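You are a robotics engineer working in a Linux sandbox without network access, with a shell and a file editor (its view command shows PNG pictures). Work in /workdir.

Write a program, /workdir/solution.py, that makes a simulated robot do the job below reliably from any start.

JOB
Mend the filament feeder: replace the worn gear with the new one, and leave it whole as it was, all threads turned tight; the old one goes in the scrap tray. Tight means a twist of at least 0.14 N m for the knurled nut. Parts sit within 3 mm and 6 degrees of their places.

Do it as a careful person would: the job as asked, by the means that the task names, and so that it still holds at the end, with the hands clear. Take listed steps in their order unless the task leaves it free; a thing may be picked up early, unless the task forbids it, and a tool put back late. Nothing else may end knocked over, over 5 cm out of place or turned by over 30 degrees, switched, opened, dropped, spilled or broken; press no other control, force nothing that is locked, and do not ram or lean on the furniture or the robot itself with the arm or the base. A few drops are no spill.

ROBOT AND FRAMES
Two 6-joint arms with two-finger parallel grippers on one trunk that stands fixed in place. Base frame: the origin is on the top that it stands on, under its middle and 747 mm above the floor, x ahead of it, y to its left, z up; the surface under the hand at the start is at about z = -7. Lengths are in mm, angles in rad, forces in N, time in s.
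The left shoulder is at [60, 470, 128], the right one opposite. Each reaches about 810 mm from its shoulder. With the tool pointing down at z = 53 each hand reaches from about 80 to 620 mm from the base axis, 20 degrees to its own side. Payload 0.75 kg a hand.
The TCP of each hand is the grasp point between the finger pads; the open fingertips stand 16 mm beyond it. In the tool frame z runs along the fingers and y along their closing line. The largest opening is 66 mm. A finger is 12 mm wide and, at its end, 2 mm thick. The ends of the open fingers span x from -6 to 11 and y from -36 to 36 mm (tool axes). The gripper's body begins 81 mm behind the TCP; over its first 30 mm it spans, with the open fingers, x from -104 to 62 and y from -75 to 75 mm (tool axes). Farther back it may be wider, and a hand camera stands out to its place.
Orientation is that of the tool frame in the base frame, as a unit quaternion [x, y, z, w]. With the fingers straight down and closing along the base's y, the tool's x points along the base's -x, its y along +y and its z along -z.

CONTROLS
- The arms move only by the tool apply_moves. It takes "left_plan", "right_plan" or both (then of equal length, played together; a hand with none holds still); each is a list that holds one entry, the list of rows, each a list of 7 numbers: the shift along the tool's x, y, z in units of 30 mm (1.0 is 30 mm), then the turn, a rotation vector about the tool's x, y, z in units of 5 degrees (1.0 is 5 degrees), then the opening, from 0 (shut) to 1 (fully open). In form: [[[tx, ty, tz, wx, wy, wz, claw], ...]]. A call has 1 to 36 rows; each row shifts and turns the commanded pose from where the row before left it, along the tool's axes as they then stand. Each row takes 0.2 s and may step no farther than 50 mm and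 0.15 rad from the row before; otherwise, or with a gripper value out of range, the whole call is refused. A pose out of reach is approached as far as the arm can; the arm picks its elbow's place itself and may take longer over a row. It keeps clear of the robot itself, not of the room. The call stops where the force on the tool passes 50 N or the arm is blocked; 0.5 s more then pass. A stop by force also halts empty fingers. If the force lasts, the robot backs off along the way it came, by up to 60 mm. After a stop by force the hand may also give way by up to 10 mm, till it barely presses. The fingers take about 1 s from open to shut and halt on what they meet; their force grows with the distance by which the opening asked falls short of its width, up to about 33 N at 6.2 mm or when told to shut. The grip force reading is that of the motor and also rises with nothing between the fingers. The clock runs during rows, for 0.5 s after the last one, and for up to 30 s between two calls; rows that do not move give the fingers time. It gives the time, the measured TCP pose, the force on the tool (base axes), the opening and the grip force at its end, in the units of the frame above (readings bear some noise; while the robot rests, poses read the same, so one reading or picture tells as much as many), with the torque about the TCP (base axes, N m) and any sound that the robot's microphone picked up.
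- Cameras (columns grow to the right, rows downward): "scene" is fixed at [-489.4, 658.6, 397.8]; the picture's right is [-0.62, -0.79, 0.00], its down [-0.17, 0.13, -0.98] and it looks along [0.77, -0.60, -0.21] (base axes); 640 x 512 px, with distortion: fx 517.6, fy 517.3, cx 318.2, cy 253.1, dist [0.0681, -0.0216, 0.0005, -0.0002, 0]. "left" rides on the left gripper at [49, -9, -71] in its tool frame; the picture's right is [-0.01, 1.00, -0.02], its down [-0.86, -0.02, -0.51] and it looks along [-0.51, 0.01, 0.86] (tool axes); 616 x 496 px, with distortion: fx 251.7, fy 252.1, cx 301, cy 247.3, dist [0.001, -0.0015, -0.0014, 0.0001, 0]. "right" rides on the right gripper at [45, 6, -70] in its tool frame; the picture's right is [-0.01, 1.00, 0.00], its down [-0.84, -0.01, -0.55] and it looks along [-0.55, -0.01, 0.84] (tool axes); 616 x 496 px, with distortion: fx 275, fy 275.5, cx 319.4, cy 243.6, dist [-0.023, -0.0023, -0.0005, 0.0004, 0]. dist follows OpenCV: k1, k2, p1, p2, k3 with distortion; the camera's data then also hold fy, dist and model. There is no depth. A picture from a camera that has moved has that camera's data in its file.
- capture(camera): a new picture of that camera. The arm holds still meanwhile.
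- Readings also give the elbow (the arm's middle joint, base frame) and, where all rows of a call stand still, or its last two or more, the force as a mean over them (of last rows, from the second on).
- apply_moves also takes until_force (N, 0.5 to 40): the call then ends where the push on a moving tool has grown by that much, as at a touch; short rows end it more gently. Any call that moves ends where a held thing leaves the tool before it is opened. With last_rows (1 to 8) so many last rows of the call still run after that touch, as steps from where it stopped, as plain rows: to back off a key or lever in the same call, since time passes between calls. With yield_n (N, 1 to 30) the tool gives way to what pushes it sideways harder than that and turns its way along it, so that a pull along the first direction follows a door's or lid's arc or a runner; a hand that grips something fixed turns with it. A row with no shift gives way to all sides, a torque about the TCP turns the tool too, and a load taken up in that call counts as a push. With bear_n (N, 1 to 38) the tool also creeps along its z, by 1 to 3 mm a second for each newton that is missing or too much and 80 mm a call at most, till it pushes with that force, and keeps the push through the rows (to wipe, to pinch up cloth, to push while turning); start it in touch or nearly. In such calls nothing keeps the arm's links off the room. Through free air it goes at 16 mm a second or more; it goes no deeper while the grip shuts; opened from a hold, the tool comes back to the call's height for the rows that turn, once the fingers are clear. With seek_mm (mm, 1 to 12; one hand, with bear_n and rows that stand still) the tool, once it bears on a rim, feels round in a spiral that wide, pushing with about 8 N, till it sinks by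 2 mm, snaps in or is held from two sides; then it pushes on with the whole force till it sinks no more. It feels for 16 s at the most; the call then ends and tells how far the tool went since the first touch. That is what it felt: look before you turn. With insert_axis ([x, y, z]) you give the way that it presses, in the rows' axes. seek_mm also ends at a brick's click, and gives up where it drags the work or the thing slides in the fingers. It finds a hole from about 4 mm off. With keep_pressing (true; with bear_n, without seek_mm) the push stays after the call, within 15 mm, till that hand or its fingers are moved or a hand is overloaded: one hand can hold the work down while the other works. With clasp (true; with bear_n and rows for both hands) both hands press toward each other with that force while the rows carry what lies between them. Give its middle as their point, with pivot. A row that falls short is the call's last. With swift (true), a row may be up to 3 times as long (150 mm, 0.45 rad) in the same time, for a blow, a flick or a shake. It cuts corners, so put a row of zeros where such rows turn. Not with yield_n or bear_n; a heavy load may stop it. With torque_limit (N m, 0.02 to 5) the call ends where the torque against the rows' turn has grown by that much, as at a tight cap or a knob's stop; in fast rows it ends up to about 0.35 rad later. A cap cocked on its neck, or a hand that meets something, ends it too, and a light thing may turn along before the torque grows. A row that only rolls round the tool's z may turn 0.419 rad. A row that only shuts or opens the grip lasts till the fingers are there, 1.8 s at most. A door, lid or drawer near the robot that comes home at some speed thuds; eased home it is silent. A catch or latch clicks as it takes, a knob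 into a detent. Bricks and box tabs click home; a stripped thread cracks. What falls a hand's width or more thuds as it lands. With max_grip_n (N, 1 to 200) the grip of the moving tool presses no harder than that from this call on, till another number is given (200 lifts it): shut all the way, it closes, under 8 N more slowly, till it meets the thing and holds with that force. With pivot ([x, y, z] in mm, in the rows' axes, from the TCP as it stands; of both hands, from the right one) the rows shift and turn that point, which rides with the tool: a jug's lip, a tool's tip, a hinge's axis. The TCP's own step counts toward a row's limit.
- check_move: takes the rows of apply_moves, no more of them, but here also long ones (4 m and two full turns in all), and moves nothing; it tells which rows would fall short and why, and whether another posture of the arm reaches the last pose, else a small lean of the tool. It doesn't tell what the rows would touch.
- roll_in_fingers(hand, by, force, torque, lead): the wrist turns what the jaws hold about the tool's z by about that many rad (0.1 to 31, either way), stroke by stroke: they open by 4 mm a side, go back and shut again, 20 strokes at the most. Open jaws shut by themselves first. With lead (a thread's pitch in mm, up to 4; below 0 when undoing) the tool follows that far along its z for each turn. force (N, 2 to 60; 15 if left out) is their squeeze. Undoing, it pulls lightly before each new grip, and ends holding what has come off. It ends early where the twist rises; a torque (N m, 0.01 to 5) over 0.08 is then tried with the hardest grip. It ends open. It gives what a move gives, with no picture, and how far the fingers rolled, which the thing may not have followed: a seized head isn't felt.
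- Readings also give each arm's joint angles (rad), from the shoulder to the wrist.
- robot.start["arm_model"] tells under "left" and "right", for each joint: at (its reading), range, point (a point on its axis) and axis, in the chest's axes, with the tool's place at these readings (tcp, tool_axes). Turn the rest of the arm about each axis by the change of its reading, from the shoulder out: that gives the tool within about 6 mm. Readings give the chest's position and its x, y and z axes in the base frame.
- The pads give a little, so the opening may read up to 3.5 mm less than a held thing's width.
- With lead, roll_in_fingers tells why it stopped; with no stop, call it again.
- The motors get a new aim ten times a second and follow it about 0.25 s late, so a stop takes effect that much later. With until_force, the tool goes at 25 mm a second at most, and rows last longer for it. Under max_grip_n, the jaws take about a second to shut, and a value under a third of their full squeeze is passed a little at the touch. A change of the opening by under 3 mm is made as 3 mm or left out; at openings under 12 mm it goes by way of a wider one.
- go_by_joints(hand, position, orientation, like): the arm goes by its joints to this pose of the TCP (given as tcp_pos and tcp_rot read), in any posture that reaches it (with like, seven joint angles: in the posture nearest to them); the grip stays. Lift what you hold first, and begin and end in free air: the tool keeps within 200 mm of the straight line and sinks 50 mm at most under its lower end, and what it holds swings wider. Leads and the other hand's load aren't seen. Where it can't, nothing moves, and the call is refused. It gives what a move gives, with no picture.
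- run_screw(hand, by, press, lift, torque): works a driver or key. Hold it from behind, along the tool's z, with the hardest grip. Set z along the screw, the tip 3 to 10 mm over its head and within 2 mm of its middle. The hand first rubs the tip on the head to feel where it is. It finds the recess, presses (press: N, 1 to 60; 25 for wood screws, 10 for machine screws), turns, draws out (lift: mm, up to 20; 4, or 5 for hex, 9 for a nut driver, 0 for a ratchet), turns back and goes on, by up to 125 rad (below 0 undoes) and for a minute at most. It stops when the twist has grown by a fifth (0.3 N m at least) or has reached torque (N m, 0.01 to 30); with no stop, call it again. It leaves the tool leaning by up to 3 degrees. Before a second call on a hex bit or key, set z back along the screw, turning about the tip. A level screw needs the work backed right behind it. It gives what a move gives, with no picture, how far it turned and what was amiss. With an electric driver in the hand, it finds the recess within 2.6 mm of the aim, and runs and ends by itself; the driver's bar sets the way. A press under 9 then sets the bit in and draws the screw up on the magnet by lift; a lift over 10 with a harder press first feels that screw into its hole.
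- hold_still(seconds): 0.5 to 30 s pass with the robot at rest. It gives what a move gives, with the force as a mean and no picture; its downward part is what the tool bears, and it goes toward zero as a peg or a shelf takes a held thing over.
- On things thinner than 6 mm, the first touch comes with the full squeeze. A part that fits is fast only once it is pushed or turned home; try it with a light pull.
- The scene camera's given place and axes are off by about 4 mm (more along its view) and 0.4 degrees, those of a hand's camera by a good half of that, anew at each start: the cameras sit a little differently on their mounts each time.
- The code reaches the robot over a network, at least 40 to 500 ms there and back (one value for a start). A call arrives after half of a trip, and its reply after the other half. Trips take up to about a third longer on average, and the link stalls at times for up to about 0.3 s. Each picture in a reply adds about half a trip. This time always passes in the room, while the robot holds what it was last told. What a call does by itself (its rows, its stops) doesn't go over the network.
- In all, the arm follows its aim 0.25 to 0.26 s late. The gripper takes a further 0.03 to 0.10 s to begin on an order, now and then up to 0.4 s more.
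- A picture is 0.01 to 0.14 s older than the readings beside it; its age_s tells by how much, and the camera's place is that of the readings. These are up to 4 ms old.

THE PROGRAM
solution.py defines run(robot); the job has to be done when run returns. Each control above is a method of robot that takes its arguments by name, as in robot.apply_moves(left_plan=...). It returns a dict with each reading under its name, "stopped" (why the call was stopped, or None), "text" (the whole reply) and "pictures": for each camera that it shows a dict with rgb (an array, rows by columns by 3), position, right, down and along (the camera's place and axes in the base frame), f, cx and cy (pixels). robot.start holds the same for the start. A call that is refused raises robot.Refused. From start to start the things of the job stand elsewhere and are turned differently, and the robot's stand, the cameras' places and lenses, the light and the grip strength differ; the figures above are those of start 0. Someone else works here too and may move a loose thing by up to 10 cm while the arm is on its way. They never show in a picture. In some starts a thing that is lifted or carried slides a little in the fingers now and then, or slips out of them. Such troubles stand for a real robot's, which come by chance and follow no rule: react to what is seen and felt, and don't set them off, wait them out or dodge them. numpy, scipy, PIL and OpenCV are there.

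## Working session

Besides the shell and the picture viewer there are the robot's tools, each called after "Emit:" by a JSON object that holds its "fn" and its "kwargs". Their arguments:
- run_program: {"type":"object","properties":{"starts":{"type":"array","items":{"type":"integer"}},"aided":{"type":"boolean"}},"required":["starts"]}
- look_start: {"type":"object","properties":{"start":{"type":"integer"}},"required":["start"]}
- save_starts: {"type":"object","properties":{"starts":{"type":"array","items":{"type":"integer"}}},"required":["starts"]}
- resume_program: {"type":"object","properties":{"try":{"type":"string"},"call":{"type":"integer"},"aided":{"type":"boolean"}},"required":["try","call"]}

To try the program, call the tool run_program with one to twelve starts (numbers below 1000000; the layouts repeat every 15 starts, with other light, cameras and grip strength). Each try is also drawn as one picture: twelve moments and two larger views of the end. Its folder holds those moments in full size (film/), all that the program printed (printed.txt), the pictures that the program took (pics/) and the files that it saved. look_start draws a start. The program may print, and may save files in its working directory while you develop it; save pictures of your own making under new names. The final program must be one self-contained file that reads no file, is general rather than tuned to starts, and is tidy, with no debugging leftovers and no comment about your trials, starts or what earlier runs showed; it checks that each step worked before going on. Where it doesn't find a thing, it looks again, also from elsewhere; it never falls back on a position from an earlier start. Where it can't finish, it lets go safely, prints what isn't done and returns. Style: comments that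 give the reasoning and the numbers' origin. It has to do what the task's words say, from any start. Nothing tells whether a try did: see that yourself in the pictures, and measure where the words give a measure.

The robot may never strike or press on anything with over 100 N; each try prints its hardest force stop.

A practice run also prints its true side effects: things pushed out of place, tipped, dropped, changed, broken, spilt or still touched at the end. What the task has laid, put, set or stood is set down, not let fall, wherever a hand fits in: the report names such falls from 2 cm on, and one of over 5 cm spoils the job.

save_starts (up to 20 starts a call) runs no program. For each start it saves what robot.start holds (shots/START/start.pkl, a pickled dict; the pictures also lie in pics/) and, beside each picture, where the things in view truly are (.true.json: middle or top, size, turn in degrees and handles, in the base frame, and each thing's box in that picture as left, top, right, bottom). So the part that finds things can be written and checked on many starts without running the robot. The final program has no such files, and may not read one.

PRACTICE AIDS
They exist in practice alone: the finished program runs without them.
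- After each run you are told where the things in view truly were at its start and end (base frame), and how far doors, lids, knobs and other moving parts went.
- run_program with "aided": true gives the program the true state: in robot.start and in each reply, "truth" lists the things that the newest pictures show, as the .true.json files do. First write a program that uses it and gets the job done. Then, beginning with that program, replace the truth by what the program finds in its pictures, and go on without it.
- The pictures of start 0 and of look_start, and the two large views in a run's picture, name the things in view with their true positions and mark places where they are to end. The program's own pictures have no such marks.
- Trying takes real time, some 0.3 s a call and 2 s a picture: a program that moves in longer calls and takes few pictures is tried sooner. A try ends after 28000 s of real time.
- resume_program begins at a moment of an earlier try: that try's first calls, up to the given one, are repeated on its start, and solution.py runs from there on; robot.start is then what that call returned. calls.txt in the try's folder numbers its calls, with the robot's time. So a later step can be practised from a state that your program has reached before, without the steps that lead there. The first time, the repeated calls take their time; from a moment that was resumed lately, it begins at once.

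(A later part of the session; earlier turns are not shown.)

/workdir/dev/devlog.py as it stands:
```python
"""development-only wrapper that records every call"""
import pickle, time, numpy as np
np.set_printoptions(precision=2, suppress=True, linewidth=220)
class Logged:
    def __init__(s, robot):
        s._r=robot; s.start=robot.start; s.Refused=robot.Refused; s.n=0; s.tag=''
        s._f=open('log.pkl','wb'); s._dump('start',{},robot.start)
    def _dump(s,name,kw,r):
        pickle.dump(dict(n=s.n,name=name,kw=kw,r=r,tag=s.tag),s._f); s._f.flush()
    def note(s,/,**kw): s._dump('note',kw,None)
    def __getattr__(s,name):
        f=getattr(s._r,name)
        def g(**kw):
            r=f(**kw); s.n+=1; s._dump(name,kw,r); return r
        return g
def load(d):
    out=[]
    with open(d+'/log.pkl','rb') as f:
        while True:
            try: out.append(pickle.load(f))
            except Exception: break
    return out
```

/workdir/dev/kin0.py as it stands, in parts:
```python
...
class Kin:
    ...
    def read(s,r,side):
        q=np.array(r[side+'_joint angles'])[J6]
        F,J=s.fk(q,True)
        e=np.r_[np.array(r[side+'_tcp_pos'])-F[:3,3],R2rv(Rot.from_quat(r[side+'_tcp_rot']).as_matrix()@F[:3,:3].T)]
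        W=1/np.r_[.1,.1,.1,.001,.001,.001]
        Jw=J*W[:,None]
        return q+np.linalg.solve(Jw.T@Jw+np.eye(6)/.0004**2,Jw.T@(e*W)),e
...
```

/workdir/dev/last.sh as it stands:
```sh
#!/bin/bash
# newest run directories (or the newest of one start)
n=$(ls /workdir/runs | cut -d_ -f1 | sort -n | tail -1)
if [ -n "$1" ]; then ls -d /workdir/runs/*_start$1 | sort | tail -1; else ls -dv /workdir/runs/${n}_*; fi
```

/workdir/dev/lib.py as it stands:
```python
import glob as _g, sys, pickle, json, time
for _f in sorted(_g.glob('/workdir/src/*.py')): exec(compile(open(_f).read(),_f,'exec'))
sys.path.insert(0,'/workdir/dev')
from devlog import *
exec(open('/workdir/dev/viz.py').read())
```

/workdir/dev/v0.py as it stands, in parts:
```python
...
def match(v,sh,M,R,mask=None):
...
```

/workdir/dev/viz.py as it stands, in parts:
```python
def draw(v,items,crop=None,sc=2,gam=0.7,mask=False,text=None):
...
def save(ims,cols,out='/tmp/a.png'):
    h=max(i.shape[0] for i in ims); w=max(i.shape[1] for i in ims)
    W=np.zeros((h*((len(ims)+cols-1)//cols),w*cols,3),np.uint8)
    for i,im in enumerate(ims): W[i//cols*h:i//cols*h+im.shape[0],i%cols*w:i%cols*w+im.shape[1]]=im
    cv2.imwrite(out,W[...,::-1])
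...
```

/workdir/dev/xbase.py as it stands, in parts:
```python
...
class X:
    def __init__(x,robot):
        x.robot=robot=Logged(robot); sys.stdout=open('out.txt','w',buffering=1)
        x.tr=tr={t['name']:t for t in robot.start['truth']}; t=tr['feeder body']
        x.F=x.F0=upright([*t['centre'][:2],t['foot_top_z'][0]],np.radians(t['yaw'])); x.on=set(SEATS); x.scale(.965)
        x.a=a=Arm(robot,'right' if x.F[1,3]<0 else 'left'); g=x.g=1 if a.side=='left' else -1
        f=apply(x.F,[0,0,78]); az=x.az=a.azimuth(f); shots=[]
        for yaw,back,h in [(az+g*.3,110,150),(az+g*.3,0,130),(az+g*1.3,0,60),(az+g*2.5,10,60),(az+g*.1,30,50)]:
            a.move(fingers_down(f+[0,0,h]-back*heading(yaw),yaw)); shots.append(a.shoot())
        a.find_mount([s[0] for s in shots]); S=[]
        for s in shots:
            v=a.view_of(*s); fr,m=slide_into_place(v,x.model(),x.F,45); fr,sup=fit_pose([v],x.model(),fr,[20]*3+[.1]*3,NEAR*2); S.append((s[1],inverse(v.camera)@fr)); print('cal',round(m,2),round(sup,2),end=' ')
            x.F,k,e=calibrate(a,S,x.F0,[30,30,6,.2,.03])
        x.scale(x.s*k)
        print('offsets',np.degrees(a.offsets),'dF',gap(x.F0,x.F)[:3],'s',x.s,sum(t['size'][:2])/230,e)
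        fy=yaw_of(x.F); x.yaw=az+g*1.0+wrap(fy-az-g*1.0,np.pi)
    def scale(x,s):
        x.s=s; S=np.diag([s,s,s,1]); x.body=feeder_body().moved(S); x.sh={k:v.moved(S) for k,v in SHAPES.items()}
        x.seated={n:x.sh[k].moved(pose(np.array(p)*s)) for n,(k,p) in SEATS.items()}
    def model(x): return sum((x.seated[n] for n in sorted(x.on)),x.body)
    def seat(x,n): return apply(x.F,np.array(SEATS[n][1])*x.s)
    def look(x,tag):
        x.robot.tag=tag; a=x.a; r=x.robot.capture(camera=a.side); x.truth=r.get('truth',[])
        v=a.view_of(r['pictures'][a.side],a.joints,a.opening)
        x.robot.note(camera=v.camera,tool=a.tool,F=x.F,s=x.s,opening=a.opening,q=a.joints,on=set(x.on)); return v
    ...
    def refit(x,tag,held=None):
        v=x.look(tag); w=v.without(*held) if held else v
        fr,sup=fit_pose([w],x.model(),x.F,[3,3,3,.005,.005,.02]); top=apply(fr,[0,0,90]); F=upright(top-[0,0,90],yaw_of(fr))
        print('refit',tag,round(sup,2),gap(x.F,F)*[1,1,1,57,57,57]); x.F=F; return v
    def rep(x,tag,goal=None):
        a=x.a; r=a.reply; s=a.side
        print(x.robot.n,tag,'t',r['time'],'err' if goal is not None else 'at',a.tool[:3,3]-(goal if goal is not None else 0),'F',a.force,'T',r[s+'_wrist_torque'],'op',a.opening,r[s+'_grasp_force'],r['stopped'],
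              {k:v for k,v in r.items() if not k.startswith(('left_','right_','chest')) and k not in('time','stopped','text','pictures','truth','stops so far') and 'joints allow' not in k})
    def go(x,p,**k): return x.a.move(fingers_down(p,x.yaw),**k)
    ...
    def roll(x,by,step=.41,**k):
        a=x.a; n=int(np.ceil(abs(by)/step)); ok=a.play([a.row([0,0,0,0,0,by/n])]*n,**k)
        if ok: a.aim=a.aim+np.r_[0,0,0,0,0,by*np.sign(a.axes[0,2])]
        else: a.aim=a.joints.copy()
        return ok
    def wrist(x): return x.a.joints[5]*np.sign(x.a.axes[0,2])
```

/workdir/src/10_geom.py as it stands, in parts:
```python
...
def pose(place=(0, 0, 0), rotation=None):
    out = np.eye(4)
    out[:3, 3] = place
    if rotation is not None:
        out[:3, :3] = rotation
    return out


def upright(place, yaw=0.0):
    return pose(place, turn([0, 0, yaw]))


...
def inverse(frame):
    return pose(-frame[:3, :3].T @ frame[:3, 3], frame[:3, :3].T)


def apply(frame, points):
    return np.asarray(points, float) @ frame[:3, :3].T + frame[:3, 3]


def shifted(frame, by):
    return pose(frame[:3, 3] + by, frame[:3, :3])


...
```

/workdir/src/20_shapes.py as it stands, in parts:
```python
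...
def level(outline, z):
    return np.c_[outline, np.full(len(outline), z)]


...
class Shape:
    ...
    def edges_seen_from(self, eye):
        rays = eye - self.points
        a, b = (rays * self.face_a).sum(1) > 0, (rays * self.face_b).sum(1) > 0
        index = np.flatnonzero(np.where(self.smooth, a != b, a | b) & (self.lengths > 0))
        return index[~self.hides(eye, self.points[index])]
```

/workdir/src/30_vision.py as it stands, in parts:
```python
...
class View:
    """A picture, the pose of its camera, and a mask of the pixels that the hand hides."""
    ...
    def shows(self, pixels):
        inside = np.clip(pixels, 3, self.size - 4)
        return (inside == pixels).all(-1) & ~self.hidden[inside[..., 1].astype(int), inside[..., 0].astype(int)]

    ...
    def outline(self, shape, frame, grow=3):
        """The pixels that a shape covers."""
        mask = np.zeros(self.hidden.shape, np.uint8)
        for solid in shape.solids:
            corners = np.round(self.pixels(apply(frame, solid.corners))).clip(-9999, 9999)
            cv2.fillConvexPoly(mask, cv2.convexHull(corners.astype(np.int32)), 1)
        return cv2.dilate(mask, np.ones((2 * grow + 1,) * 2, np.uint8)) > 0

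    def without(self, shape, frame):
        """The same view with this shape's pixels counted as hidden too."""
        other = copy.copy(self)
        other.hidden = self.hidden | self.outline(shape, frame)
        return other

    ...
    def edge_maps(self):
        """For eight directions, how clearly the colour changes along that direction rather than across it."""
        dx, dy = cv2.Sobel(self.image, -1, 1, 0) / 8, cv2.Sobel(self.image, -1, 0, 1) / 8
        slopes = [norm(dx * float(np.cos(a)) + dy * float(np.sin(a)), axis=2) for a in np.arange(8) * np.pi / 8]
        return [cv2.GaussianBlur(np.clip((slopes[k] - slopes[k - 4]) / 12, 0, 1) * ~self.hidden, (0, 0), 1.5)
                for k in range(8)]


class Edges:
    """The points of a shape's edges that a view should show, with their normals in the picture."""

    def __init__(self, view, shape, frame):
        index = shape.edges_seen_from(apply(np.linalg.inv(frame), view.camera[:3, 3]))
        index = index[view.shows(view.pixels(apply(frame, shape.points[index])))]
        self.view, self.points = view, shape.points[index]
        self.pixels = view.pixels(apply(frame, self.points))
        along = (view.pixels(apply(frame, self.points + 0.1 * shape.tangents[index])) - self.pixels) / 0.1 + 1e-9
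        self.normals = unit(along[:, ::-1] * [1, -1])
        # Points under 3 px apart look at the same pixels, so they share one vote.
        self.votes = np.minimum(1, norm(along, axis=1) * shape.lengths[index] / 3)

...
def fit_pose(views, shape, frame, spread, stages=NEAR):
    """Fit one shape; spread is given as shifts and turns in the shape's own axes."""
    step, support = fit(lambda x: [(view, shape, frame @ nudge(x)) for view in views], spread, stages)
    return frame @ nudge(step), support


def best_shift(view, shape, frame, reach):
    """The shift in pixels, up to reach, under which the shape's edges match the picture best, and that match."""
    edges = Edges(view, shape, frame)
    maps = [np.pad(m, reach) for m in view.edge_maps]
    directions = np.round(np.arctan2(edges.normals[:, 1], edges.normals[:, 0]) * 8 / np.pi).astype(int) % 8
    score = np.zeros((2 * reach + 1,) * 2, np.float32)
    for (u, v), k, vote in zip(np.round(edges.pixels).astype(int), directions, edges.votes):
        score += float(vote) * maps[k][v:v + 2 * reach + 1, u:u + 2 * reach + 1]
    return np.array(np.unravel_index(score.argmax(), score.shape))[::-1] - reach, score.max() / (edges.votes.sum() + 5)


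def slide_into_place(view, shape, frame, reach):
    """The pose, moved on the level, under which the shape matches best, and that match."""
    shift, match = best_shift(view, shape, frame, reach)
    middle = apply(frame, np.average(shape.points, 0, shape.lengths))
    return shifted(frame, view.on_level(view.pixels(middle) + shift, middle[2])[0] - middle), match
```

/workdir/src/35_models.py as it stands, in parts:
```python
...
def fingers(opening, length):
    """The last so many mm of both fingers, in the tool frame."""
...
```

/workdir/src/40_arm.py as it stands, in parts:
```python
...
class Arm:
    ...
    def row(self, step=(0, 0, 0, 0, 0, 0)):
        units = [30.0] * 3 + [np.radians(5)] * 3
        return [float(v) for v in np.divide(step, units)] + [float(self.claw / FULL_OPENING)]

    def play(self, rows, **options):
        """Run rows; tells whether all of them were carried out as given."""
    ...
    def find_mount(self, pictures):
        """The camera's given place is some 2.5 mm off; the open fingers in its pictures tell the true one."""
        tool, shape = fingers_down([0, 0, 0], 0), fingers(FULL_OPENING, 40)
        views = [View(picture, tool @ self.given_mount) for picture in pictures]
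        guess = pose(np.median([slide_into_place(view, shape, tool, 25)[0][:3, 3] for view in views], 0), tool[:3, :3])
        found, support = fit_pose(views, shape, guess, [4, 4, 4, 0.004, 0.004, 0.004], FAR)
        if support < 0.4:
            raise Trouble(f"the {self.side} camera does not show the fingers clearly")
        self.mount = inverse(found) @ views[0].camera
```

Emit:
{"fn": "resume_program", "kwargs": {"try": "010_start0", "call": 85, "aided": true}}

```text
start 0: the program ran to its end; ended at 243 s after 109 calls; force stops 0; side effects: ex nut1 is still touched; picture: runs/011_start0/film.png
truly, at the start (base frame, mm): feeder body middle [145.0, -92.0, 40.0], turned -42.0 degrees; new gear middle [249.0, 65.0, 6.0], turned 90.0 degrees; feeder cover middle [145.0, -92.0, 71.0], turned -42.0 degrees; knurled nut middle [117.0, -66.0, 82.0], turned 49.0 degrees; knurled nut middle [173.0, -117.0, 83.0], turned 80.0 degrees; feed knob middle [146.0, -93.0, 85.0], turned -42.0 degrees; scrap tray top [232.0, -268.0, -3.0], turned -109.0 degrees; scrap tray middle [232.0, -268.0, 3.0], turned -109.0 degrees; leaflet middle [517.0, -178.0, 125.0], turned -84.0 degrees; toy crab middle [264.0, -610.0, 4.0], turned -18.0 degrees; clicker case middle [155.0, -606.0, 3.0], turned 39.0 degrees; parts tray middle [286.0, 99.0, -2.0], turned -87.0 degrees
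truly, at the end (base frame, mm): feeder body middle [172.0, -107.0, 40.0], turned -45.0 degrees; new gear middle [249.0, 65.0, 6.0], turned 90.0 degrees; feeder cover middle [173.0, -108.0, 71.0], turned -45.0 degrees; knurled nut middle [145.0, -81.0, 82.0], turned 46.0 degrees; knurled nut middle [199.0, -134.0, 82.0], turned -32.0 degrees; feed knob middle [113.0, -237.0, -1.0], turned -42.0 degrees; worn gear middle [174.0, -108.0, 56.0], turned -43.0 degrees; scrap tray top [232.0, -268.0, -3.0], turned -109.0 degrees; scrap tray middle [232.0, -268.0, 3.0], turned -109.0 degrees; parts tray middle [286.0, 99.0, -2.0], turned -87.0 degrees; leaflet middle [517.0, -178.0, 125.0], turned -84.0 degrees
```

```bash
cd /workdir; cut -c1-260 $(bash dev/last.sh)/out.txt
```

```text
refit a 0.43 [-0.92 -0.1  -0.15  0.    0.    0.68]
refit b 0.43 [-0.26  0.13 -0.23  0.    0.   -0.02]
  nut 0.12 [ 1.73 -0.23  3.97] e [-1.85  0.92  7.29]
  nut 0.14 [ 2.56 -1.34  2.13] e [-2.29  1.72  9.61]
  nut 0.17 [ 3.65 -1.21  4.16] e [-1.83  0.23  5.88]
100 stroke 5.46 t 145.7 err [-6.77  4.75  2.28] F [-2.9  3.   0.6] T [0.05, 0.11, 0.0] op 19.0 32.5 None {}
[([163.0, -106.0, 40.0], -42.0, 0), ([191.0, -131.0, 85.0], -153.0, 0)]
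  nut 0.15 [ 3.49 -1.85  3.17] e [1.52 2.82 7.79]
  nut 0.2 [ 3.43 -2.43  2.47] e [0.22 2.54 8.53]
  nut 0.16 [ 3.9  -1.56  3.25] e [-2.11 -0.65  7.79]
111 stroke 5.48 t 158.7 err [-3.91  1.79  2.57] F [-4.1 -0.8 -0.3] T [0.25, -0.15, 0.02] op 19.0 33.4 None {}
[([168.0, -105.0, 40.0], -46.0, 0), ([194.0, -132.0, 85.0], 117.0, 0)]
  nut 0.2 [ 3.15 -1.22  1.73] e [3.91 0.45 9.65]
  nut 0.17 [ 3.23 -1.1   1.26] e [ 3.48  0.58 10.15]
  nut 0.11 [ 4.16 -1.7   2.75] e [ 0.84 -0.19  5.26]
122 stroke 5.48 t 170.8 err [-1.23 -0.12  1.02] F [-0.1  4.  -3.4] T [0.26, -0.06, 0.01] op 19.2 33.0 None {}
[([171.0, -107.0, 41.0], -45.0, 0), ([197.0, -133.0, 85.0], -18.0, 0)]
  nut 0.69 [ 2.87 -0.45  3.04] e [ 2.27 -2.41  8.2 ]
  nut 0.7 [ 2.71 -0.8   3.04] e [ 2.2  -0.16  8.53]
  nut 0.69 [ 2.82 -0.61  3.  ] e [ 0.43 -0.3   6.7 ]
132 stroke 5.47 t 182.6 err [ 0.27 -0.87  0.4 ] F [-0.1  0.8  2.6] T [0.23, -0.23, 0.02] op 19.0 33.6 None {}
[([171.0, -107.0, 40.0], -45.0, 0), ([197.0, -133.0, 84.0], 27.0, 0)]
  nut 0.71 [ 2.75 -0.49  2.68] e [-1.71 -2.    4.5 ]
  nut 0.67 [ 2.83 -0.56  2.57] e [ 0.18 -1.01  7.2 ]
  nut 0.64 [ 2.66 -0.57  2.75] e [-0.03  0.7   7.53]
142 stroke 5.47 t 193.9 err [1.04 0.87 1.33] F [ 0.1 -2.7 -0.5] T [-0.06, -0.14, 0.0] op 19.0 32.3 None {}
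[([171.0, -107.0, 40.0], -45.0, 0), ([198.0, -133.0, 83.0], 74.0, 0)]
  nut 0.68 [ 3.77 -0.09  1.67] e [-1.13  2.24  8.96]
  nut 0.68 [ 3.73 -0.03  1.77] e [-0.26  0.21  7.44]
150 stroke 5.47 t 205.0 err [ 0.34 -1.23  0.21] F [-0.3  0.8  3. ] T [0.24, -0.02, -0.01] op 19.0 33.0 None {}
[([171.0, -107.0, 40.0], -45.0, 0), ([198.0, -133.0, 83.0], 118.0, 0)]
  nut 0.67 [ 3.75 -0.32  1.46] e [ 0.32 -2.49  6.15]
  nut 0.68 [ 3.92 -0.43  1.02] e [-0.14 -0.29  8.97]
158 stroke 5.46 t 216.0 err [0.46 0.81 2.76] F [ 1.7  3.5 -0.8] T [-0.13, -0.06, 0.03] op 19.0 32.8 None {}
[([172.0, -107.0, 41.0], -44.0, 0), ([199.0, -133.0, 82.0], 164.0, 0)]
  nut 0.67 [ 4.46 -0.46  0.37] e [-1.2   2.7  11.84]
  nut 0.67 [ 4.43 -0.29  0.24] e [-0.47 -0.08  7.49]
166 stroke 2.82 t 225.2 err [ 1.01  0.81 -2.3 ] F [-0.4 -0.1 -3. ] T [-0.16, -0.1, -0.09] op 19.2 33.1 stopped in row 8 (right hand): the torque grew by the amount asked; the commanded pose is now the measured one {'stopped in row 8 (right hand)': 'the torque 
[([172.0, -107.0, 40.0], -45.0, 0), ([199.0, -134.0, 82.0], 0.0, 0)]
CHECKPOINT 167
170 regrip t 228.3 err [ 0.85  0.57 -2.39] F [ 0.6  1.3 -0.1] T [-0.15, 0.03, 0.0] op 19.2 32.8 None {}
0.01 [0.22, -0.13, 0.22] 19.0 None 
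0.038 [0.24, -0.06, 0.28] 19.0 None [([172.0, -107.0, 40.0], -45.0, 0), ([199.0, -134.0, 82.0], -1.0, 0)]
0.077 [0.22, -0.1, 0.35] 19.0 None 
0.115 [0.24, -0.06, 0.35] 19.0 None [([172.0, -107.0, 40.0], -45.0, 0), ([199.0, -134.0, 82.0], -5.0, 0)]
0.155 [0.11, -0.14, 0.33] 19.0 None 
0.192 [0.18, -0.11, 0.35] 19.0 None [([172.0, -107.0, 40.0], -45.0, 0), ([199.0, -134.0, 82.0], -9.0, 0)]
0.229 [0.27, -0.11, 0.38] 19.0 None 
0.264 [0.21, -0.13, 0.4] 19.0 None [([172.0, -107.0, 40.0], -45.0, 0), ([199.0, -134.0, 82.0], -13.0, 0)]
0.3 [0.13, -0.08, 0.4] 19.0 None 
0.339 [0.19, -0.07, 0.43] 19.0 None [([172.0, -107.0, 40.0], -45.0, 0), ([199.0, -134.0, 82.0], -17.0, 0)]
0.377 [0.17, -0.1, 0.47] 19.2 None 
0.417 [0.22, -0.07, 0.5] 19.2 None [([172.0, -107.0, 40.0], -45.0, 0), ([199.0, -134.0, 82.0], -20.0, 0)]
0.45 [0.18, -0.07, 0.5] 19.2 None 
0.532 [0.13, -0.1, 0.17] 19.2 None [([172.0, -107.0, 40.0], -45.0, 0), ([199.0, -134.0, 82.0], -27.0, 0)]
0.569 [0.18, -0.15, 0.16] 19.2 None 
0.614 [0.0, -0.15, 0.14] 19.2 None [([172.0, -107.0, 40.0], -45.0, 0), ([199.0, -134.0, 82.0], -32.0, 0)]
```

```bash
cd /workdir && cat >> dev/viz.py <<'EOF'
def looks(run):
    L=load(run); out=[]
    for e,n in zip(L,L[1:]):
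        if e['name']=='capture' and n['name']=='note' and 'camera' in n['kw']:
            k=n['kw']; v=View(list(e['r']['pictures'].values())[0],k['camera']); v.hidden=v.outline(fingers(round(k['opening']),75),k['tool'])
            v.k=k; v.tag=e['tag']; v.n=e['n']; v.truth=e['r'].get('truth'); out.append(v)
    return out
EOF
python - <<'EOF'
exec(open('/workdir/dev/xbase.py').read())
L=load('runs/011_start0')
for e in L:
    if e['r'] and 'heard' in e['r']['text']: print(e['n'],e['name'],e['r'].get('heard'))
V=looks('runs/011_start0'); x=X.__new__(X); x.scale(V[0].k['s']); x.on=V[0].k['on']
save([draw(V[3],[(x.model(),V[3].k['F'])],sc=1.25,mask=True),draw(V[2],[(x.model(),V[3].k['F'])],sc=1.25,mask=True)],2)
EOF
cat runs/011_start0/printed.txt | head; ls runs/011_start0
```

```text
calls.txt
ck167.pkl
film
film.png
log.pkl
out.txt
pics
printed.txt
solution.py
```

View /tmp/a.png

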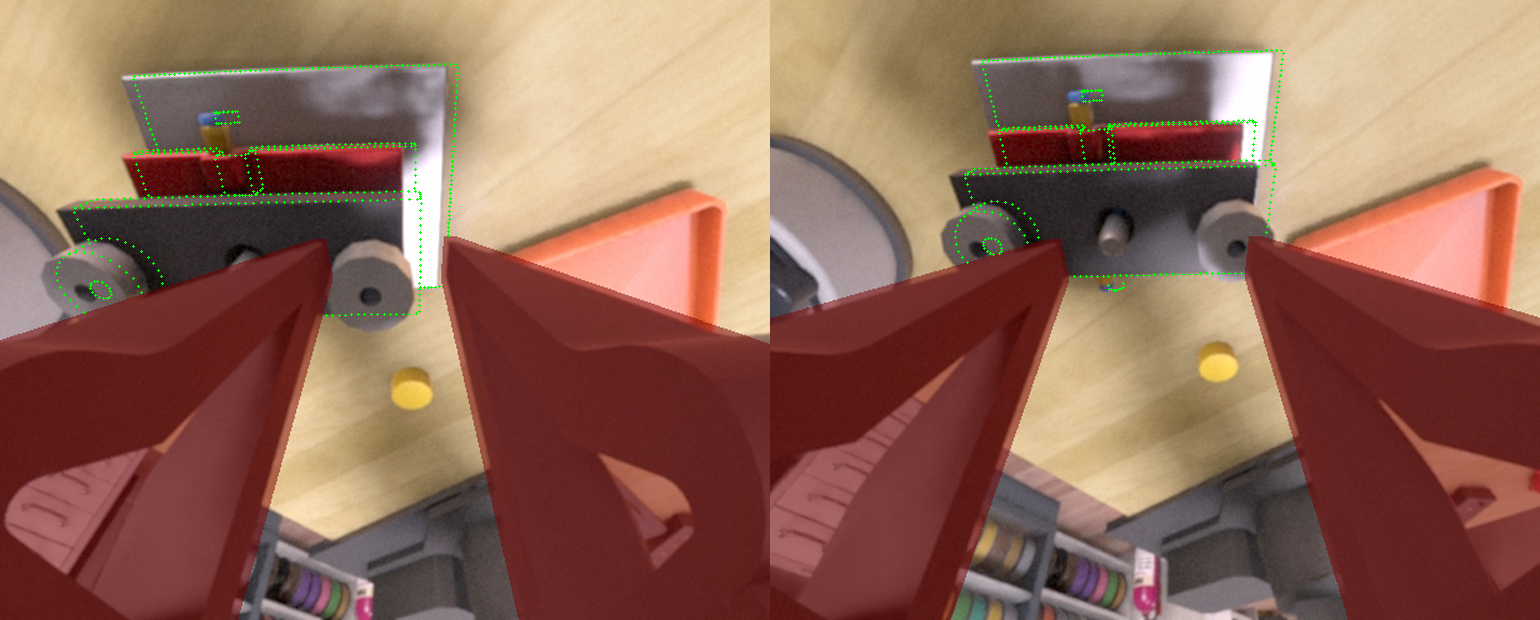

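```bash
cd /workdir && python - <<'EOF'
p='src/30_vision.py'; s=open(p).read()
s=s[:s.index('def best_shift')]+'''def search(view, shape, frame, reach, yaws=(0.0,)):
    """Slide the shape over the level, up to reach mm each way and at these turns; gives the best pose and its match."""
    stride = 2 * norm(apply(frame, shape.corners.mean(0)) - view.camera[:3, 3]) / view.focal[0]  # two pixels
    ticks = np.arange(-np.ceil(reach / stride), np.ceil(reach / stride) + 1) * stride
    shifts = level(np.reshape(np.meshgrid(ticks, ticks), (2, -1)).T, 0)
    best = frame, 0.0
    for yaw in yaws:
        turned = frame @ upright([0, 0, 0], yaw)
        edges = Edges(view, shape, turned, hidden_too=True)
        directions = np.round(np.arctan2(edges.normals[:, 1], edges.normals[:, 0]) * 8 / np.pi).astype(int) % 8
        for batch in np.array_split(shifts, 1 + len(shifts) // 1000):
            pixels = view.pixels(apply(turned, edges.points) + batch[:, None]).clip(0, view.size - 1).round().astype(int)
            scores = view.edge_maps[directions, pixels[..., 1], pixels[..., 0]] @ edges.votes / (edges.votes.sum() + 1)
            if scores.max() > best[1]:
                best = shifted(turned, batch[scores.argmax()]), scores.max()
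    return best


'''
s=s.replace('''    def __init__(self, view, shape, frame):
        index = shape.edges_seen_from(apply(np.linalg.inv(frame), view.camera[:3, 3]))
        index = index[view.shows(view.pixels(apply(frame, shape.points[index])))]''','''    def __init__(self, view, shape, frame, hidden_too=False):
        index = shape.edges_seen_from(apply(inverse(frame), view.camera[:3, 3]))
        index = index[view.shows(view.pixels(apply(frame, shape.points[index]))) | hidden_too]''')
s=s.replace('''        return [cv2.GaussianBlur(np.clip((slopes[k] - slopes[k - 4]) / 12, 0, 1) * ~self.hidden, (0, 0), 1.5)
                for k in range(8)]''','''        usable = np.pad(~self.hidden[4:-4, 4:-4], 4)
        return np.array([cv2.GaussianBlur(np.clip((slopes[k] - slopes[k - 4]) / 12, 0, 1) * usable, (0, 0), 1.5)
                         for k in range(8)])''')
s=s.replace('''        other.hidden = self.hidden |''','''        vars(other).pop("edge_maps", None)
        other.hidden = self.hidden |''')
open(p,'w').write(s)
p='src/40_arm.py'; s=open(p).read()
s=s.replace("slide_into_place(view, shape, tool, 25)","search(view, shape, tool, 8)")
open(p,'w').write(s)
p='dev/xbase.py'; s=open(p).read()
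s=s.replace("slide_into_place(v,x.model(),x.F,45)","search(v,x.model(),x.F,25 if not S else 12,(-.1,-.05,0,.05,.1) if not S else (0,))")
open(p,'w').write(s)
EOF
python - <<'EOF'
exec(open('/workdir/dev/xbase.py').read())
V=looks('runs/011_start0'); x=X.__new__(X); x.scale(V[0].k['s']); x.on=V[0].k['on']
for v in V[:4]:
    t=time.time(); f,m=search(v,x.model(),v.k['F'],30); f,sup=fit_pose([v],x.model(),f,[3,3,3,.005,.005,.03]); print(m,sup,f[:3,3],time.time()-t)
for v in [v for v in V if v.tag=='nut'][:10]:
    t=time.time(); f,m=search(v,x.sh['nut'],v.k['F']@pose([37,0,85]),20); f,sup=fit_pose([v],x.sh['nut'],f,[3,3,3,.005,.005,.03]); print(m,sup,f[:3,3],time.time()-t)
EOF
cat > solution.py <<'EOF'
exec(open('/workdir/dev/xbase.py').read())
def run(robot):
    x=X(robot); a=x.a; robot=x.robot; s=x.s; x.refit('a')
    def loose(t): return (t['yaw']-[b['yaw'] for b in x.truth if 'body' in b['name']][0]+90)%360-90
    t=min([t for t in x.truth if 'nut' in t['name']],key=lambda t:(loose(t)+3)%360); name=min(('nutp','nutm'),key=lambda n:norm(x.seat(n)-t['centre']))
    def L():
        x.look('l'); t=min([t for t in x.truth if 'nut' in t['name']],key=lambda t:norm(x.seat(name)-t['centre'])); print('loose',loose(t),[(b['centre'],b['yaw']) for b in x.truth if 'body' in b['name']]); return loose(t)
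    p=x.seat(name)+[0,0,18]; a.claw=36; x.go(p+[0,0,40]);  x.go(p+[0,0,22],exact=True); x.refit('nut hover'); p=x.seat(name)+[0,0,18]
    for h in (14,6,0): x.go(p+[0,0,h],stride=3,exact=True)
    x.rep('down',p); w0=x.wrist(); l=(L()+3)%360-3; side=a.side
    def regrip(w): a.claw=28; a.play([a.row()]); x.roll(w0+w-x.wrist()); a.claw=0; a.play([a.row()])
    def slow(n,d):
        for i in range(n): x.roll(d); print('%.0f:%.2f'%(np.degrees(x.wrist()-w0),a.reply[side+'_wrist_torque'][2]),a.reply.get('heard',''),end='')
        print(); L()
    if l<5: regrip(.6); slow(20,-.06); l=69
    while l>75:
        d=min(l-70,75); regrip(-.65); x.roll(np.radians(d)); l-=d
    L()
    for k in range(2): regrip(-.65); slow(22,.06)
    regrip(.65); slow(12,-.06)
EOF
```

```text
0.5844196023702825 0.5890267022496449 [ 166.21 -104.81   -9.39] 0.328704833984375
0.6059313709904827 0.5794500352599831 [ 166.24 -104.85   -9.38] 0.27860188484191895
0.6338566366443669 0.582207757498897 [ 166.22 -104.83   -9.42] 0.33724403381347656
0.631940357265452 0.5598851728159899 [ 166.09 -104.85   -9.37] 0.32512879371643066
0.6449982431965338 0.7087222019347484 [ 193.33 -130.64   76.8 ] 0.02327895164489746
0.6108808611559555 0.7072414981078357 [ 192.71 -130.64   76.19] 0.07443046569824219
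0.601292194114835 0.7012986082558816 [ 192.82 -130.9    76.68] 0.08078432083129883
0.5616558222889514 0.6799376551502129 [ 193.42 -130.99   76.54] 0.07509708404541016
0.5525237590851069 0.6793855263566337 [ 193.8  -130.9    76.66] 0.07411551475524902
0.5734721544948749 0.7051186022379461 [ 193.65 -130.76   76.57] 0.0796966552734375
0.5974751811072776 0.6947244925798808 [ 196.38 -132.44   76.33] 0.08119750022888184
0.5498815350033124 0.6865697948465448 [ 196.34 -132.42   76.44] 0.08054494857788086
0.5687118463575094 0.6935939050586712 [ 196.41 -132.53   76.36] 0.0857689380645752
0.6374168544980418 0.667318837341799 [ 199.79 -133.31   75.87] 0.08875131607055664
```

Emit:
{"fn": "run_program", "kwargs": {"starts": [10,14,3], "aided": true}}

```text
start 10: the program ran to its end; ended at 109 s after 111 calls; force stops 0; side effects: ex nut1 is still touched; picture: runs/012_start10/film.png
truly, at the start (base frame, mm): feeder body middle [120.0, -50.0, 42.0], turned -81.0 degrees; idler bearing middle [117.0, -32.0, 54.0], turned -81.0 degrees; new gear middle [263.0, 63.0, 8.0], turned 166.0 degrees; feeder cover middle [120.0, -50.0, 74.0], turned -81.0 degrees; knurled nut middle [114.0, -13.0, 84.0], turned 130.0 degrees; knurled nut middle [126.0, -87.0, 84.0], turned -81.0 degrees; feed knob middle [120.0, -52.0, 87.0], turned -81.0 degrees; worn gear middle [120.0, -52.0, 58.0], turned -81.0 degrees; scrap tray top [194.0, -273.0, -2.0], turned -124.0 degrees; parts tray middle [296.0, 121.0, -1.0], turned -78.0 degrees; leaflet middle [531.0, 25.0, 127.0], turned -89.0 degrees; scrap tray middle [194.0, -273.0, 4.0], turned -124.0 degrees; toy crab middle [391.0, -562.0, 6.0], turned 48.0 degrees; clicker case middle [204.0, -576.0, 5.0], turned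 39.0 degrees
truly, at the end (base frame, mm): feeder body middle [124.0, -52.0, 42.0], turned -86.0 degrees; idler bearing middle [123.0, -34.0, 54.0], turned -86.0 degrees; new gear middle [263.0, 63.0, 8.0], turned 166.0 degrees; feeder cover middle [124.0, -52.0, 73.0], turned -86.0 degrees; knurled nut middle [122.0, -14.0, 84.0], turned 125.0 degrees; knurled nut middle [127.0, -90.0, 84.0], turned -105.0 degrees; feed knob middle [124.0, -54.0, 87.0], turned -86.0 degrees; worn gear middle [124.0, -54.0, 58.0], turned -86.0 degrees; scrap tray top [194.0, -273.0, -2.0], turned -124.0 degrees; scrap tray middle [194.0, -273.0, 4.0], turned -124.0 degrees; parts tray middle [296.0, 121.0, -1.0], turned -78.0 degrees; leaflet middle [531.0, 25.0, 127.0], turned -89.0 degrees

start 14: the program ran to its end; ended at 85 s after 95 calls; force stops 0; side effects: ex nut0 is still touched; ex nut0 was turned back after it was tightened; picture: runs/012_start14/film.png
truly, at the start (base frame, mm): feeder body middle [130.0, 58.0, 44.0], turned 78.0 degrees; new gear middle [157.0, -90.0, 13.0], turned -98.0 degrees; feeder cover middle [130.0, 58.0, 74.0], turned 78.0 degrees; knurled nut middle [122.0, 23.0, 84.0], turned -127.0 degrees; knurled nut middle [137.0, 92.0, 84.0], turned -19.0 degrees; feed knob middle [130.0, 60.0, 87.0], turned 78.0 degrees; worn gear middle [130.0, 60.0, 59.0], turned 78.0 degrees; scrap tray top [197.0, 280.0, 3.0], turned 94.0 degrees; clicker case middle [325.0, 522.0, 10.0], turned -172.0 degrees; scrap tray middle [197.0, 280.0, 9.0], turned 94.0 degrees
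truly, at the end (base frame, mm): feeder body middle [130.0, 58.0, 44.0], turned 78.0 degrees; new gear middle [157.0, -90.0, 13.0], turned -98.0 degrees; feeder cover middle [130.0, 58.0, 74.0], turned 78.0 degrees; knurled nut middle [122.0, 23.0, 84.0], turned 29.0 degrees; knurled nut middle [137.0, 92.0, 84.0], turned -19.0 degrees; feed knob middle [130.0, 60.0, 87.0], turned 78.0 degrees; worn gear middle [130.0, 59.0, 59.0], turned 78.0 degrees; scrap tray top [197.0, 280.0, 3.0], turned 94.0 degrees; parts tray middle [105.0, -137.0, 4.0], turned 81.0 degrees; scrap tray middle [197.0, 280.0, 9.0], turned 94.0 degrees; leaflet middle [-165.0, 107.0, 132.0], turned 88.0 degrees

start 3: the program ran to its end; ended at 119 s after 111 calls; force stops 0; side effects: ex nut0 is still touched; picture: runs/012_start3/film.png
truly, at the start (base frame, mm): feeder body middle [169.0, 3.0, 42.0], turned -19.0 degrees; idler bearing middle [152.0, 9.0, 54.0], turned -19.0 degrees; new gear middle [200.0, 222.0, 8.0], turned -145.0 degrees; feeder cover middle [169.0, 3.0, 74.0], turned -19.0 degrees; knurled nut middle [133.0, 15.0, 84.0], turned -19.0 degrees; knurled nut middle [205.0, -9.0, 85.0], turned 153.0 degrees; feed knob middle [171.0, 3.0, 88.0], turned -19.0 degrees; worn gear middle [171.0, 3.0, 58.0], turned -19.0 degrees; scrap tray top [219.0, -164.0, -1.0], turned -101.0 degrees; scrap tray middle [219.0, -164.0, 5.0], turned -101.0 degrees; leaflet middle [523.0, 63.0, 127.0], turned -75.0 degrees; parts tray middle [259.0, 258.0, -1.0], turned -89.0 degrees; toy crab middle [425.0, -395.0, 6.0], turned 42.0 degrees
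truly, at the end (base frame, mm): feeder body middle [169.0, 3.0, 42.0], turned -19.0 degrees; idler bearing middle [152.0, 9.0, 54.0], turned -19.0 degrees; new gear middle [200.0, 222.0, 8.0], turned -145.0 degrees; feeder cover middle [169.0, 3.0, 74.0], turned -19.0 degrees; knurled nut middle [133.0, 15.0, 84.0], turned -47.0 degrees; knurled nut middle [204.0, -9.0, 85.0], turned 153.0 degrees; feed knob middle [171.0, 3.0, 88.0], turned -19.0 degrees; worn gear middle [171.0, 3.0, 58.0], turned -19.0 degrees; scrap tray top [219.0, -164.0, -1.0], turned -101.0 degrees; scrap tray middle [219.0, -164.0, 5.0], turned -101.0 degrees; leaflet middle [523.0, 63.0, 127.0], turned -75.0 degrees; parts tray middle [259.0, 258.0, -1.0], turned -89.0 degrees; toy crab middle [425.0, -395.0, 6.0], turned 42.0 degrees
```

```bash
cd /workdir; for d in $(bash dev/last.sh); do echo $d; cat $d/out.txt; done
```

```text
/workdir/runs/012_start3
cal 0.66 0.6 cal 0.66 0.67 cal 0.57 0.64 cal 0.64 0.62 cal 0.57 0.62 offsets [ 0.07  0.75 -0.07 -3.45 -0.48  1.49] dF [ 9.73  5.4  -2.55] s 0.9824506331602848 0.991304347826087 [0.13 1.19 1.22 0.25 0.36]
refit a 0.62 [-0.04  0.26  0.06  0.    0.    0.02]
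refit nut hover 0.62 [-0.29  0.31  0.52  0.    0.    0.08]
17 down t 28.3 err [-0.16  0.66 -1.65] F [-0.5  2.4  1.5] T [0.07, 0.0, -0.02] op 36.0 0.1 None {}
loose 0.0 [([169.0, 3.0, 42.0], -19.0)]
32:-0.14 28:-0.12 25:-0.12 21:-0.11 18:-0.06 14:-0.04 11:-0.09 7:-0.06 4:-0.07 1:-0.05 -3:-0.06 -6:-0.03 -10:-0.04 -13:-0.06 -17:-0.06 -20:-0.06 -24:-0.06 -27:-0.05 -31:-0.04 -34:-0.04 
loose 64.0 [([169.0, 3.0, 42.0], -19.0)]
loose 64.0 [([169.0, 3.0, 42.0], -19.0)]
-34:0.00 -31:0.02 -27:-0.04 -24:0.01 -20:0.01 -17:0.03 -14:0.02 -10:0.07 -7:0.01 -3:-0.02 0:0.01 3:0.05 7:0.04 10:0.07 14:0.13 17:0.16 20:0.14 23:0.14 26:0.19 30:0.24 33:0.26 36:0.32 
loose -11.0 [([169.0, 3.0, 42.0], -19.0)]
-35:0.26 -32:0.36 -29:0.39 -26:0.42 -22:0.39 -18:0.17 -15:0.34 -12:0.25 -8:0.23 -5:0.28 -1:0.30 1:0.35 4:0.43 8:0.55 11:0.55 14:0.52 18:0.53 21:0.57 25:0.58 28:0.56 32:0.46 34:0.61 
loose -40.0 [([169.0, 3.0, 42.0], -19.0)]
36:-0.17 33:-0.29 29:-0.25 26:-0.29 22:-0.23 19:-0.28 16:-0.36 13:-0.40 10:-0.47 6:-0.48 3:-0.46 -1:-0.44 
loose -28.0 [([169.0, 3.0, 42.0], -19.0)]
/workdir/runs/012_start10
cal 0.49 0.63 cal 0.63 0.64 cal 0.49 0.64 cal 0.59 0.69 cal 0.55 0.63 offsets [ 0.1   0.71  0.86 -2.98 -2.46  4.91] dF [11.56 -3.34 -1.32] s 0.9846516826283752 0.991304347826087 [0.15 1.29 0.53 0.38 0.6 ]
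refit a 0.63 [-0.53  0.15 -0.21  0.    0.    0.14]
refit nut hover 0.67 [-0.12 -0.44  0.49  0.    0.   -0.02]
17 down t 26.0 err [-0.21 -0.69  0.1 ] F [0.5 0.1 2.5] T [-0.23, 0.0, 0.03] op 36.0 0.1 None {}
loose 0.0 [([120.0, -50.0, 42.0], -81.0)]
33:-0.21 28:-0.12 25:-0.15 22:-0.12 18:-0.03 14:-0.07 11:-0.06 8:-0.07 4:-0.08 0:0.01 -3:0.00 -6:-0.04 -10:-0.03 -13:-0.01 -17:0.01 -20:0.05 -24:-0.06 -27:-0.02 -31:-0.04 -34:-0.03 
loose 66.0 [([120.0, -50.0, 42.0], -81.0)]
loose 66.0 [([120.0, -50.0, 42.0], -81.0)]
-35:0.07 -31:0.06 -27:0.01 -24:0.04 -20:0.00 -17:0.05 -14:-0.01 -11:0.08 -7:0.00 -4:0.01 0:-0.02 3:0.00 7:0.01 10:0.08 13:0.06 17:0.03 20:0.10 23:0.13 26:0.20 30:0.21 33:0.21 36:0.31 
loose -10.0 [([120.0, -50.0, 42.0], -81.0)]
-36:0.33 -32:0.33 -29:0.37 -26:0.37 -22:0.43 -20:0.53 -16:0.40 -12:0.42 -8:0.31 -5:0.26 -1:0.25 3:0.23 5:0.35 8:0.48 11:0.50 15:0.54 17:0.66 21:0.60 25:0.54 28:0.52 32:0.60 35:0.50 
loose -40.0 [([125.0, -50.0, 42.0], -95.0)]
35:-0.16 33:-0.33 30:-0.46 27:-0.42 24:-0.46 20:-0.46 16:-0.46 13:-0.47 10:-0.42 6:-0.42 3:-0.35 -1:-0.37 
loose -19.0 [([124.0, -52.0, 42.0], -86.0)]
/workdir/runs/012_start14
cal 0.57 0.64 cal 0.73 0.68 cal 0.53 0.62 cal 0.57 0.67 cal 0.54 0.63 offsets [ 0.02  0.41 -0.7  -0.32 -1.16 -1.49] dF [ 4.89 -0.76 -0.28] s 0.9358871571113834 0.9304347826086956 [0.26 0.99 0.27 0.17 0.44]
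refit a 0.62 [ 0.87 -0.71  0.78  0.    0.    0.24]
refit nut hover 0.66 [-1.32  0.36 -1.18  0.    0.   -0.24]
17 down t 24.3 err [-0.06 -1.2   1.22] F [0.1 0.1 2.3] T [0.15, 0.08, 0.03] op 36.0 0.1 None {}
loose 155.0 [([130.0, 58.0, 44.0], 78.0)]
loose 65.0 [([130.0, 58.0, 44.0], 78.0)]
-34:0.03 -31:0.04 -27:0.05 -24:0.05 -20:0.06 -17:0.04 -13:0.03 -10:0.01 -6:0.06 -3:0.05 0:0.06 4:0.00 7:0.09 11:0.03 14:0.03 18:0.00 21:0.07 25:0.04 28:0.03 31:0.01 35:0.01 39:-0.02 
loose -15.0 [([130.0, 58.0, 44.0], 78.0)]
-34:0.05 -31:0.03 -27:0.03 -24:0.02 -20:0.03 -17:0.05 -14:0.00 -10:0.08 -7:0.12 -4:0.06 0:0.04 3:0.08 7:0.07 10:0.11 13:0.15 17:0.14 20:0.16 24:0.12 27:0.11 31:0.13 34:0.18 37:0.17 
loose -90.0 [([130.0, 58.0, 44.0], 78.0)]
34:-0.01 31:-0.05 28:-0.04 24:-0.07 21:-0.01 17:-0.02 14:-0.04 11:-0.04 7:-0.01 4:-0.10 0:-0.03 -4:0.01 
loose -49.0 [([130.0, 58.0, 44.0], 78.0)]
```

```bash
cd /workdir && cat > dev/stats.py <<'EOF'
exec(open('/workdir/dev/lib.py').read())
def truth(s):
    d=[]
    for c in ('scene','left','right'): d+=json.load(open(f'/workdir/shots/{s}/pics/000_{c}.true.json'))['things']
    return {t['name']:t for t in d if 'centre' in t}
if __name__=='__main__':
  T=[truth(s) for s in range(55)]
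  for n in ('feeder body','new gear','scrap tray','parts tray','feed knob'):
    A=np.array([t[n]['size']+[t[n]['tilt'],t[n]['foot_top_z'][0]] for t in T if n in t]); print(n,len(A),A.min(0),A.max(0))
  print([(t['feeder body']['size'][0],t['scrap tray']['size'][:2]) for t in T[:20] if 'scrap tray' in t and 'feeder body' in t])
  for s in (0,15,30,45,2,17,32,47): print(s,{n[:6]:(t['centre'],t['yaw'],t['size'][0]) for n,t in T[s].items() if n in('feeder body','new gear','scrap tray')},T[s]['knurled nut']['yaw'])
  print(set(n for t in T for n in t))
EOF
python dev/stats.py
```

```text
feeder body 55 [121.  93.  90.   0. -10.] [129. 100.  97.   0.  -1.]
new gear 51 [20. 20. 19.  0. -6.] [22. 22. 20.  0.  3.]
scrap tray 43 [102. 111.  19.   0. -10.] [118. 128.  21.   0.  -1.]
parts tray 36 [141. 158.   9.   0. -10.] [162. 179.  11.   0.  -1.]
feed knob 55 [26. 26. 13.  0. 72.] [28. 28. 14.  0. 84.]
[(128.0, [118.0, 112.0]), (129.0, [111.0, 127.0]), (128.0, [102.0, 122.0]), (129.0, [110.0, 123.0]), (125.0, [102.0, 126.0]), (123.0, [117.0, 114.0]), (129.0, [110.0, 111.0]), (127.0, [114.0, 119.0]), (129.0, [109.0, 128.0]), (128.0, [105.0, 121.0]), (121.0, [117.0, 122.0]), (127.0, [104.0, 117.0]), (121.0, [116.0, 121.0]), (128.0, [118.0, 112.0]), (129.0, [111.0, 127.0]), (128.0, [102.0, 122.0]), (129.0, [110.0, 123.0])]
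0 {'feeder': ([145.0, -92.0, 40.0], -42.0, 128.0), 'new ge': ([249.0, 65.0, 6.0], 90.0, 21.0), 'scrap ': ([232.0, -268.0, 3.0], -109.0, 118.0)} 80.0
15 {'feeder': ([145.0, -92.0, 40.0], -42.0, 128.0), 'new ge': ([249.0, 65.0, 6.0], 90.0, 21.0), 'scrap ': ([232.0, -268.0, 3.0], -109.0, 118.0)} 80.0
30 {'feeder': ([145.0, -92.0, 40.0], -42.0, 128.0), 'new ge': ([249.0, 65.0, 6.0], 90.0, 21.0), 'scrap ': ([232.0, -268.0, 3.0], -109.0, 118.0)} 80.0
45 {'feeder': ([145.0, -91.0, 40.0], -42.0, 128.0), 'new ge': ([249.0, 65.0, 6.0], 90.0, 21.0), 'scrap ': ([232.0, -267.0, 3.0], -109.0, 118.0)} 80.0
2 {'feeder': ([309.0, -21.0, 39.0], -59.0, 128.0), 'new ge': ([195.0, 129.0, 5.0], 31.0, 21.0), 'scrap ': ([165.0, -194.0, 1.0], -61.0, 102.0)} -59.0
17 {'feeder': ([309.0, -21.0, 39.0], -59.0, 128.0), 'new ge': ([195.0, 129.0, 5.0], 31.0, 21.0), 'scrap ': ([165.0, -194.0, 1.0], -61.0, 102.0)} -59.0
32 {'feeder': ([309.0, -21.0, 39.0], -59.0, 128.0), 'new ge': ([195.0, 129.0, 5.0], 31.0, 21.0), 'scrap ': ([165.0, -194.0, 1.0], -61.0, 102.0)} -59.0
47 {'feeder': ([309.0, -21.0, 39.0], -59.0, 128.0), 'new ge': ([195.0, 129.0, 5.0], 31.0, 21.0), 'scrap ': ([165.0, -194.0, 1.0], -61.0, 102.0)} -59.0
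{'new gear', 'feeder body', 'feed knob', 'clicker case', 'toy crab', 'parts tray', 'idler bearing', 'knurled nut', 'worn gear', 'feeder cover', 'scrap tray', 'leaflet'}
```

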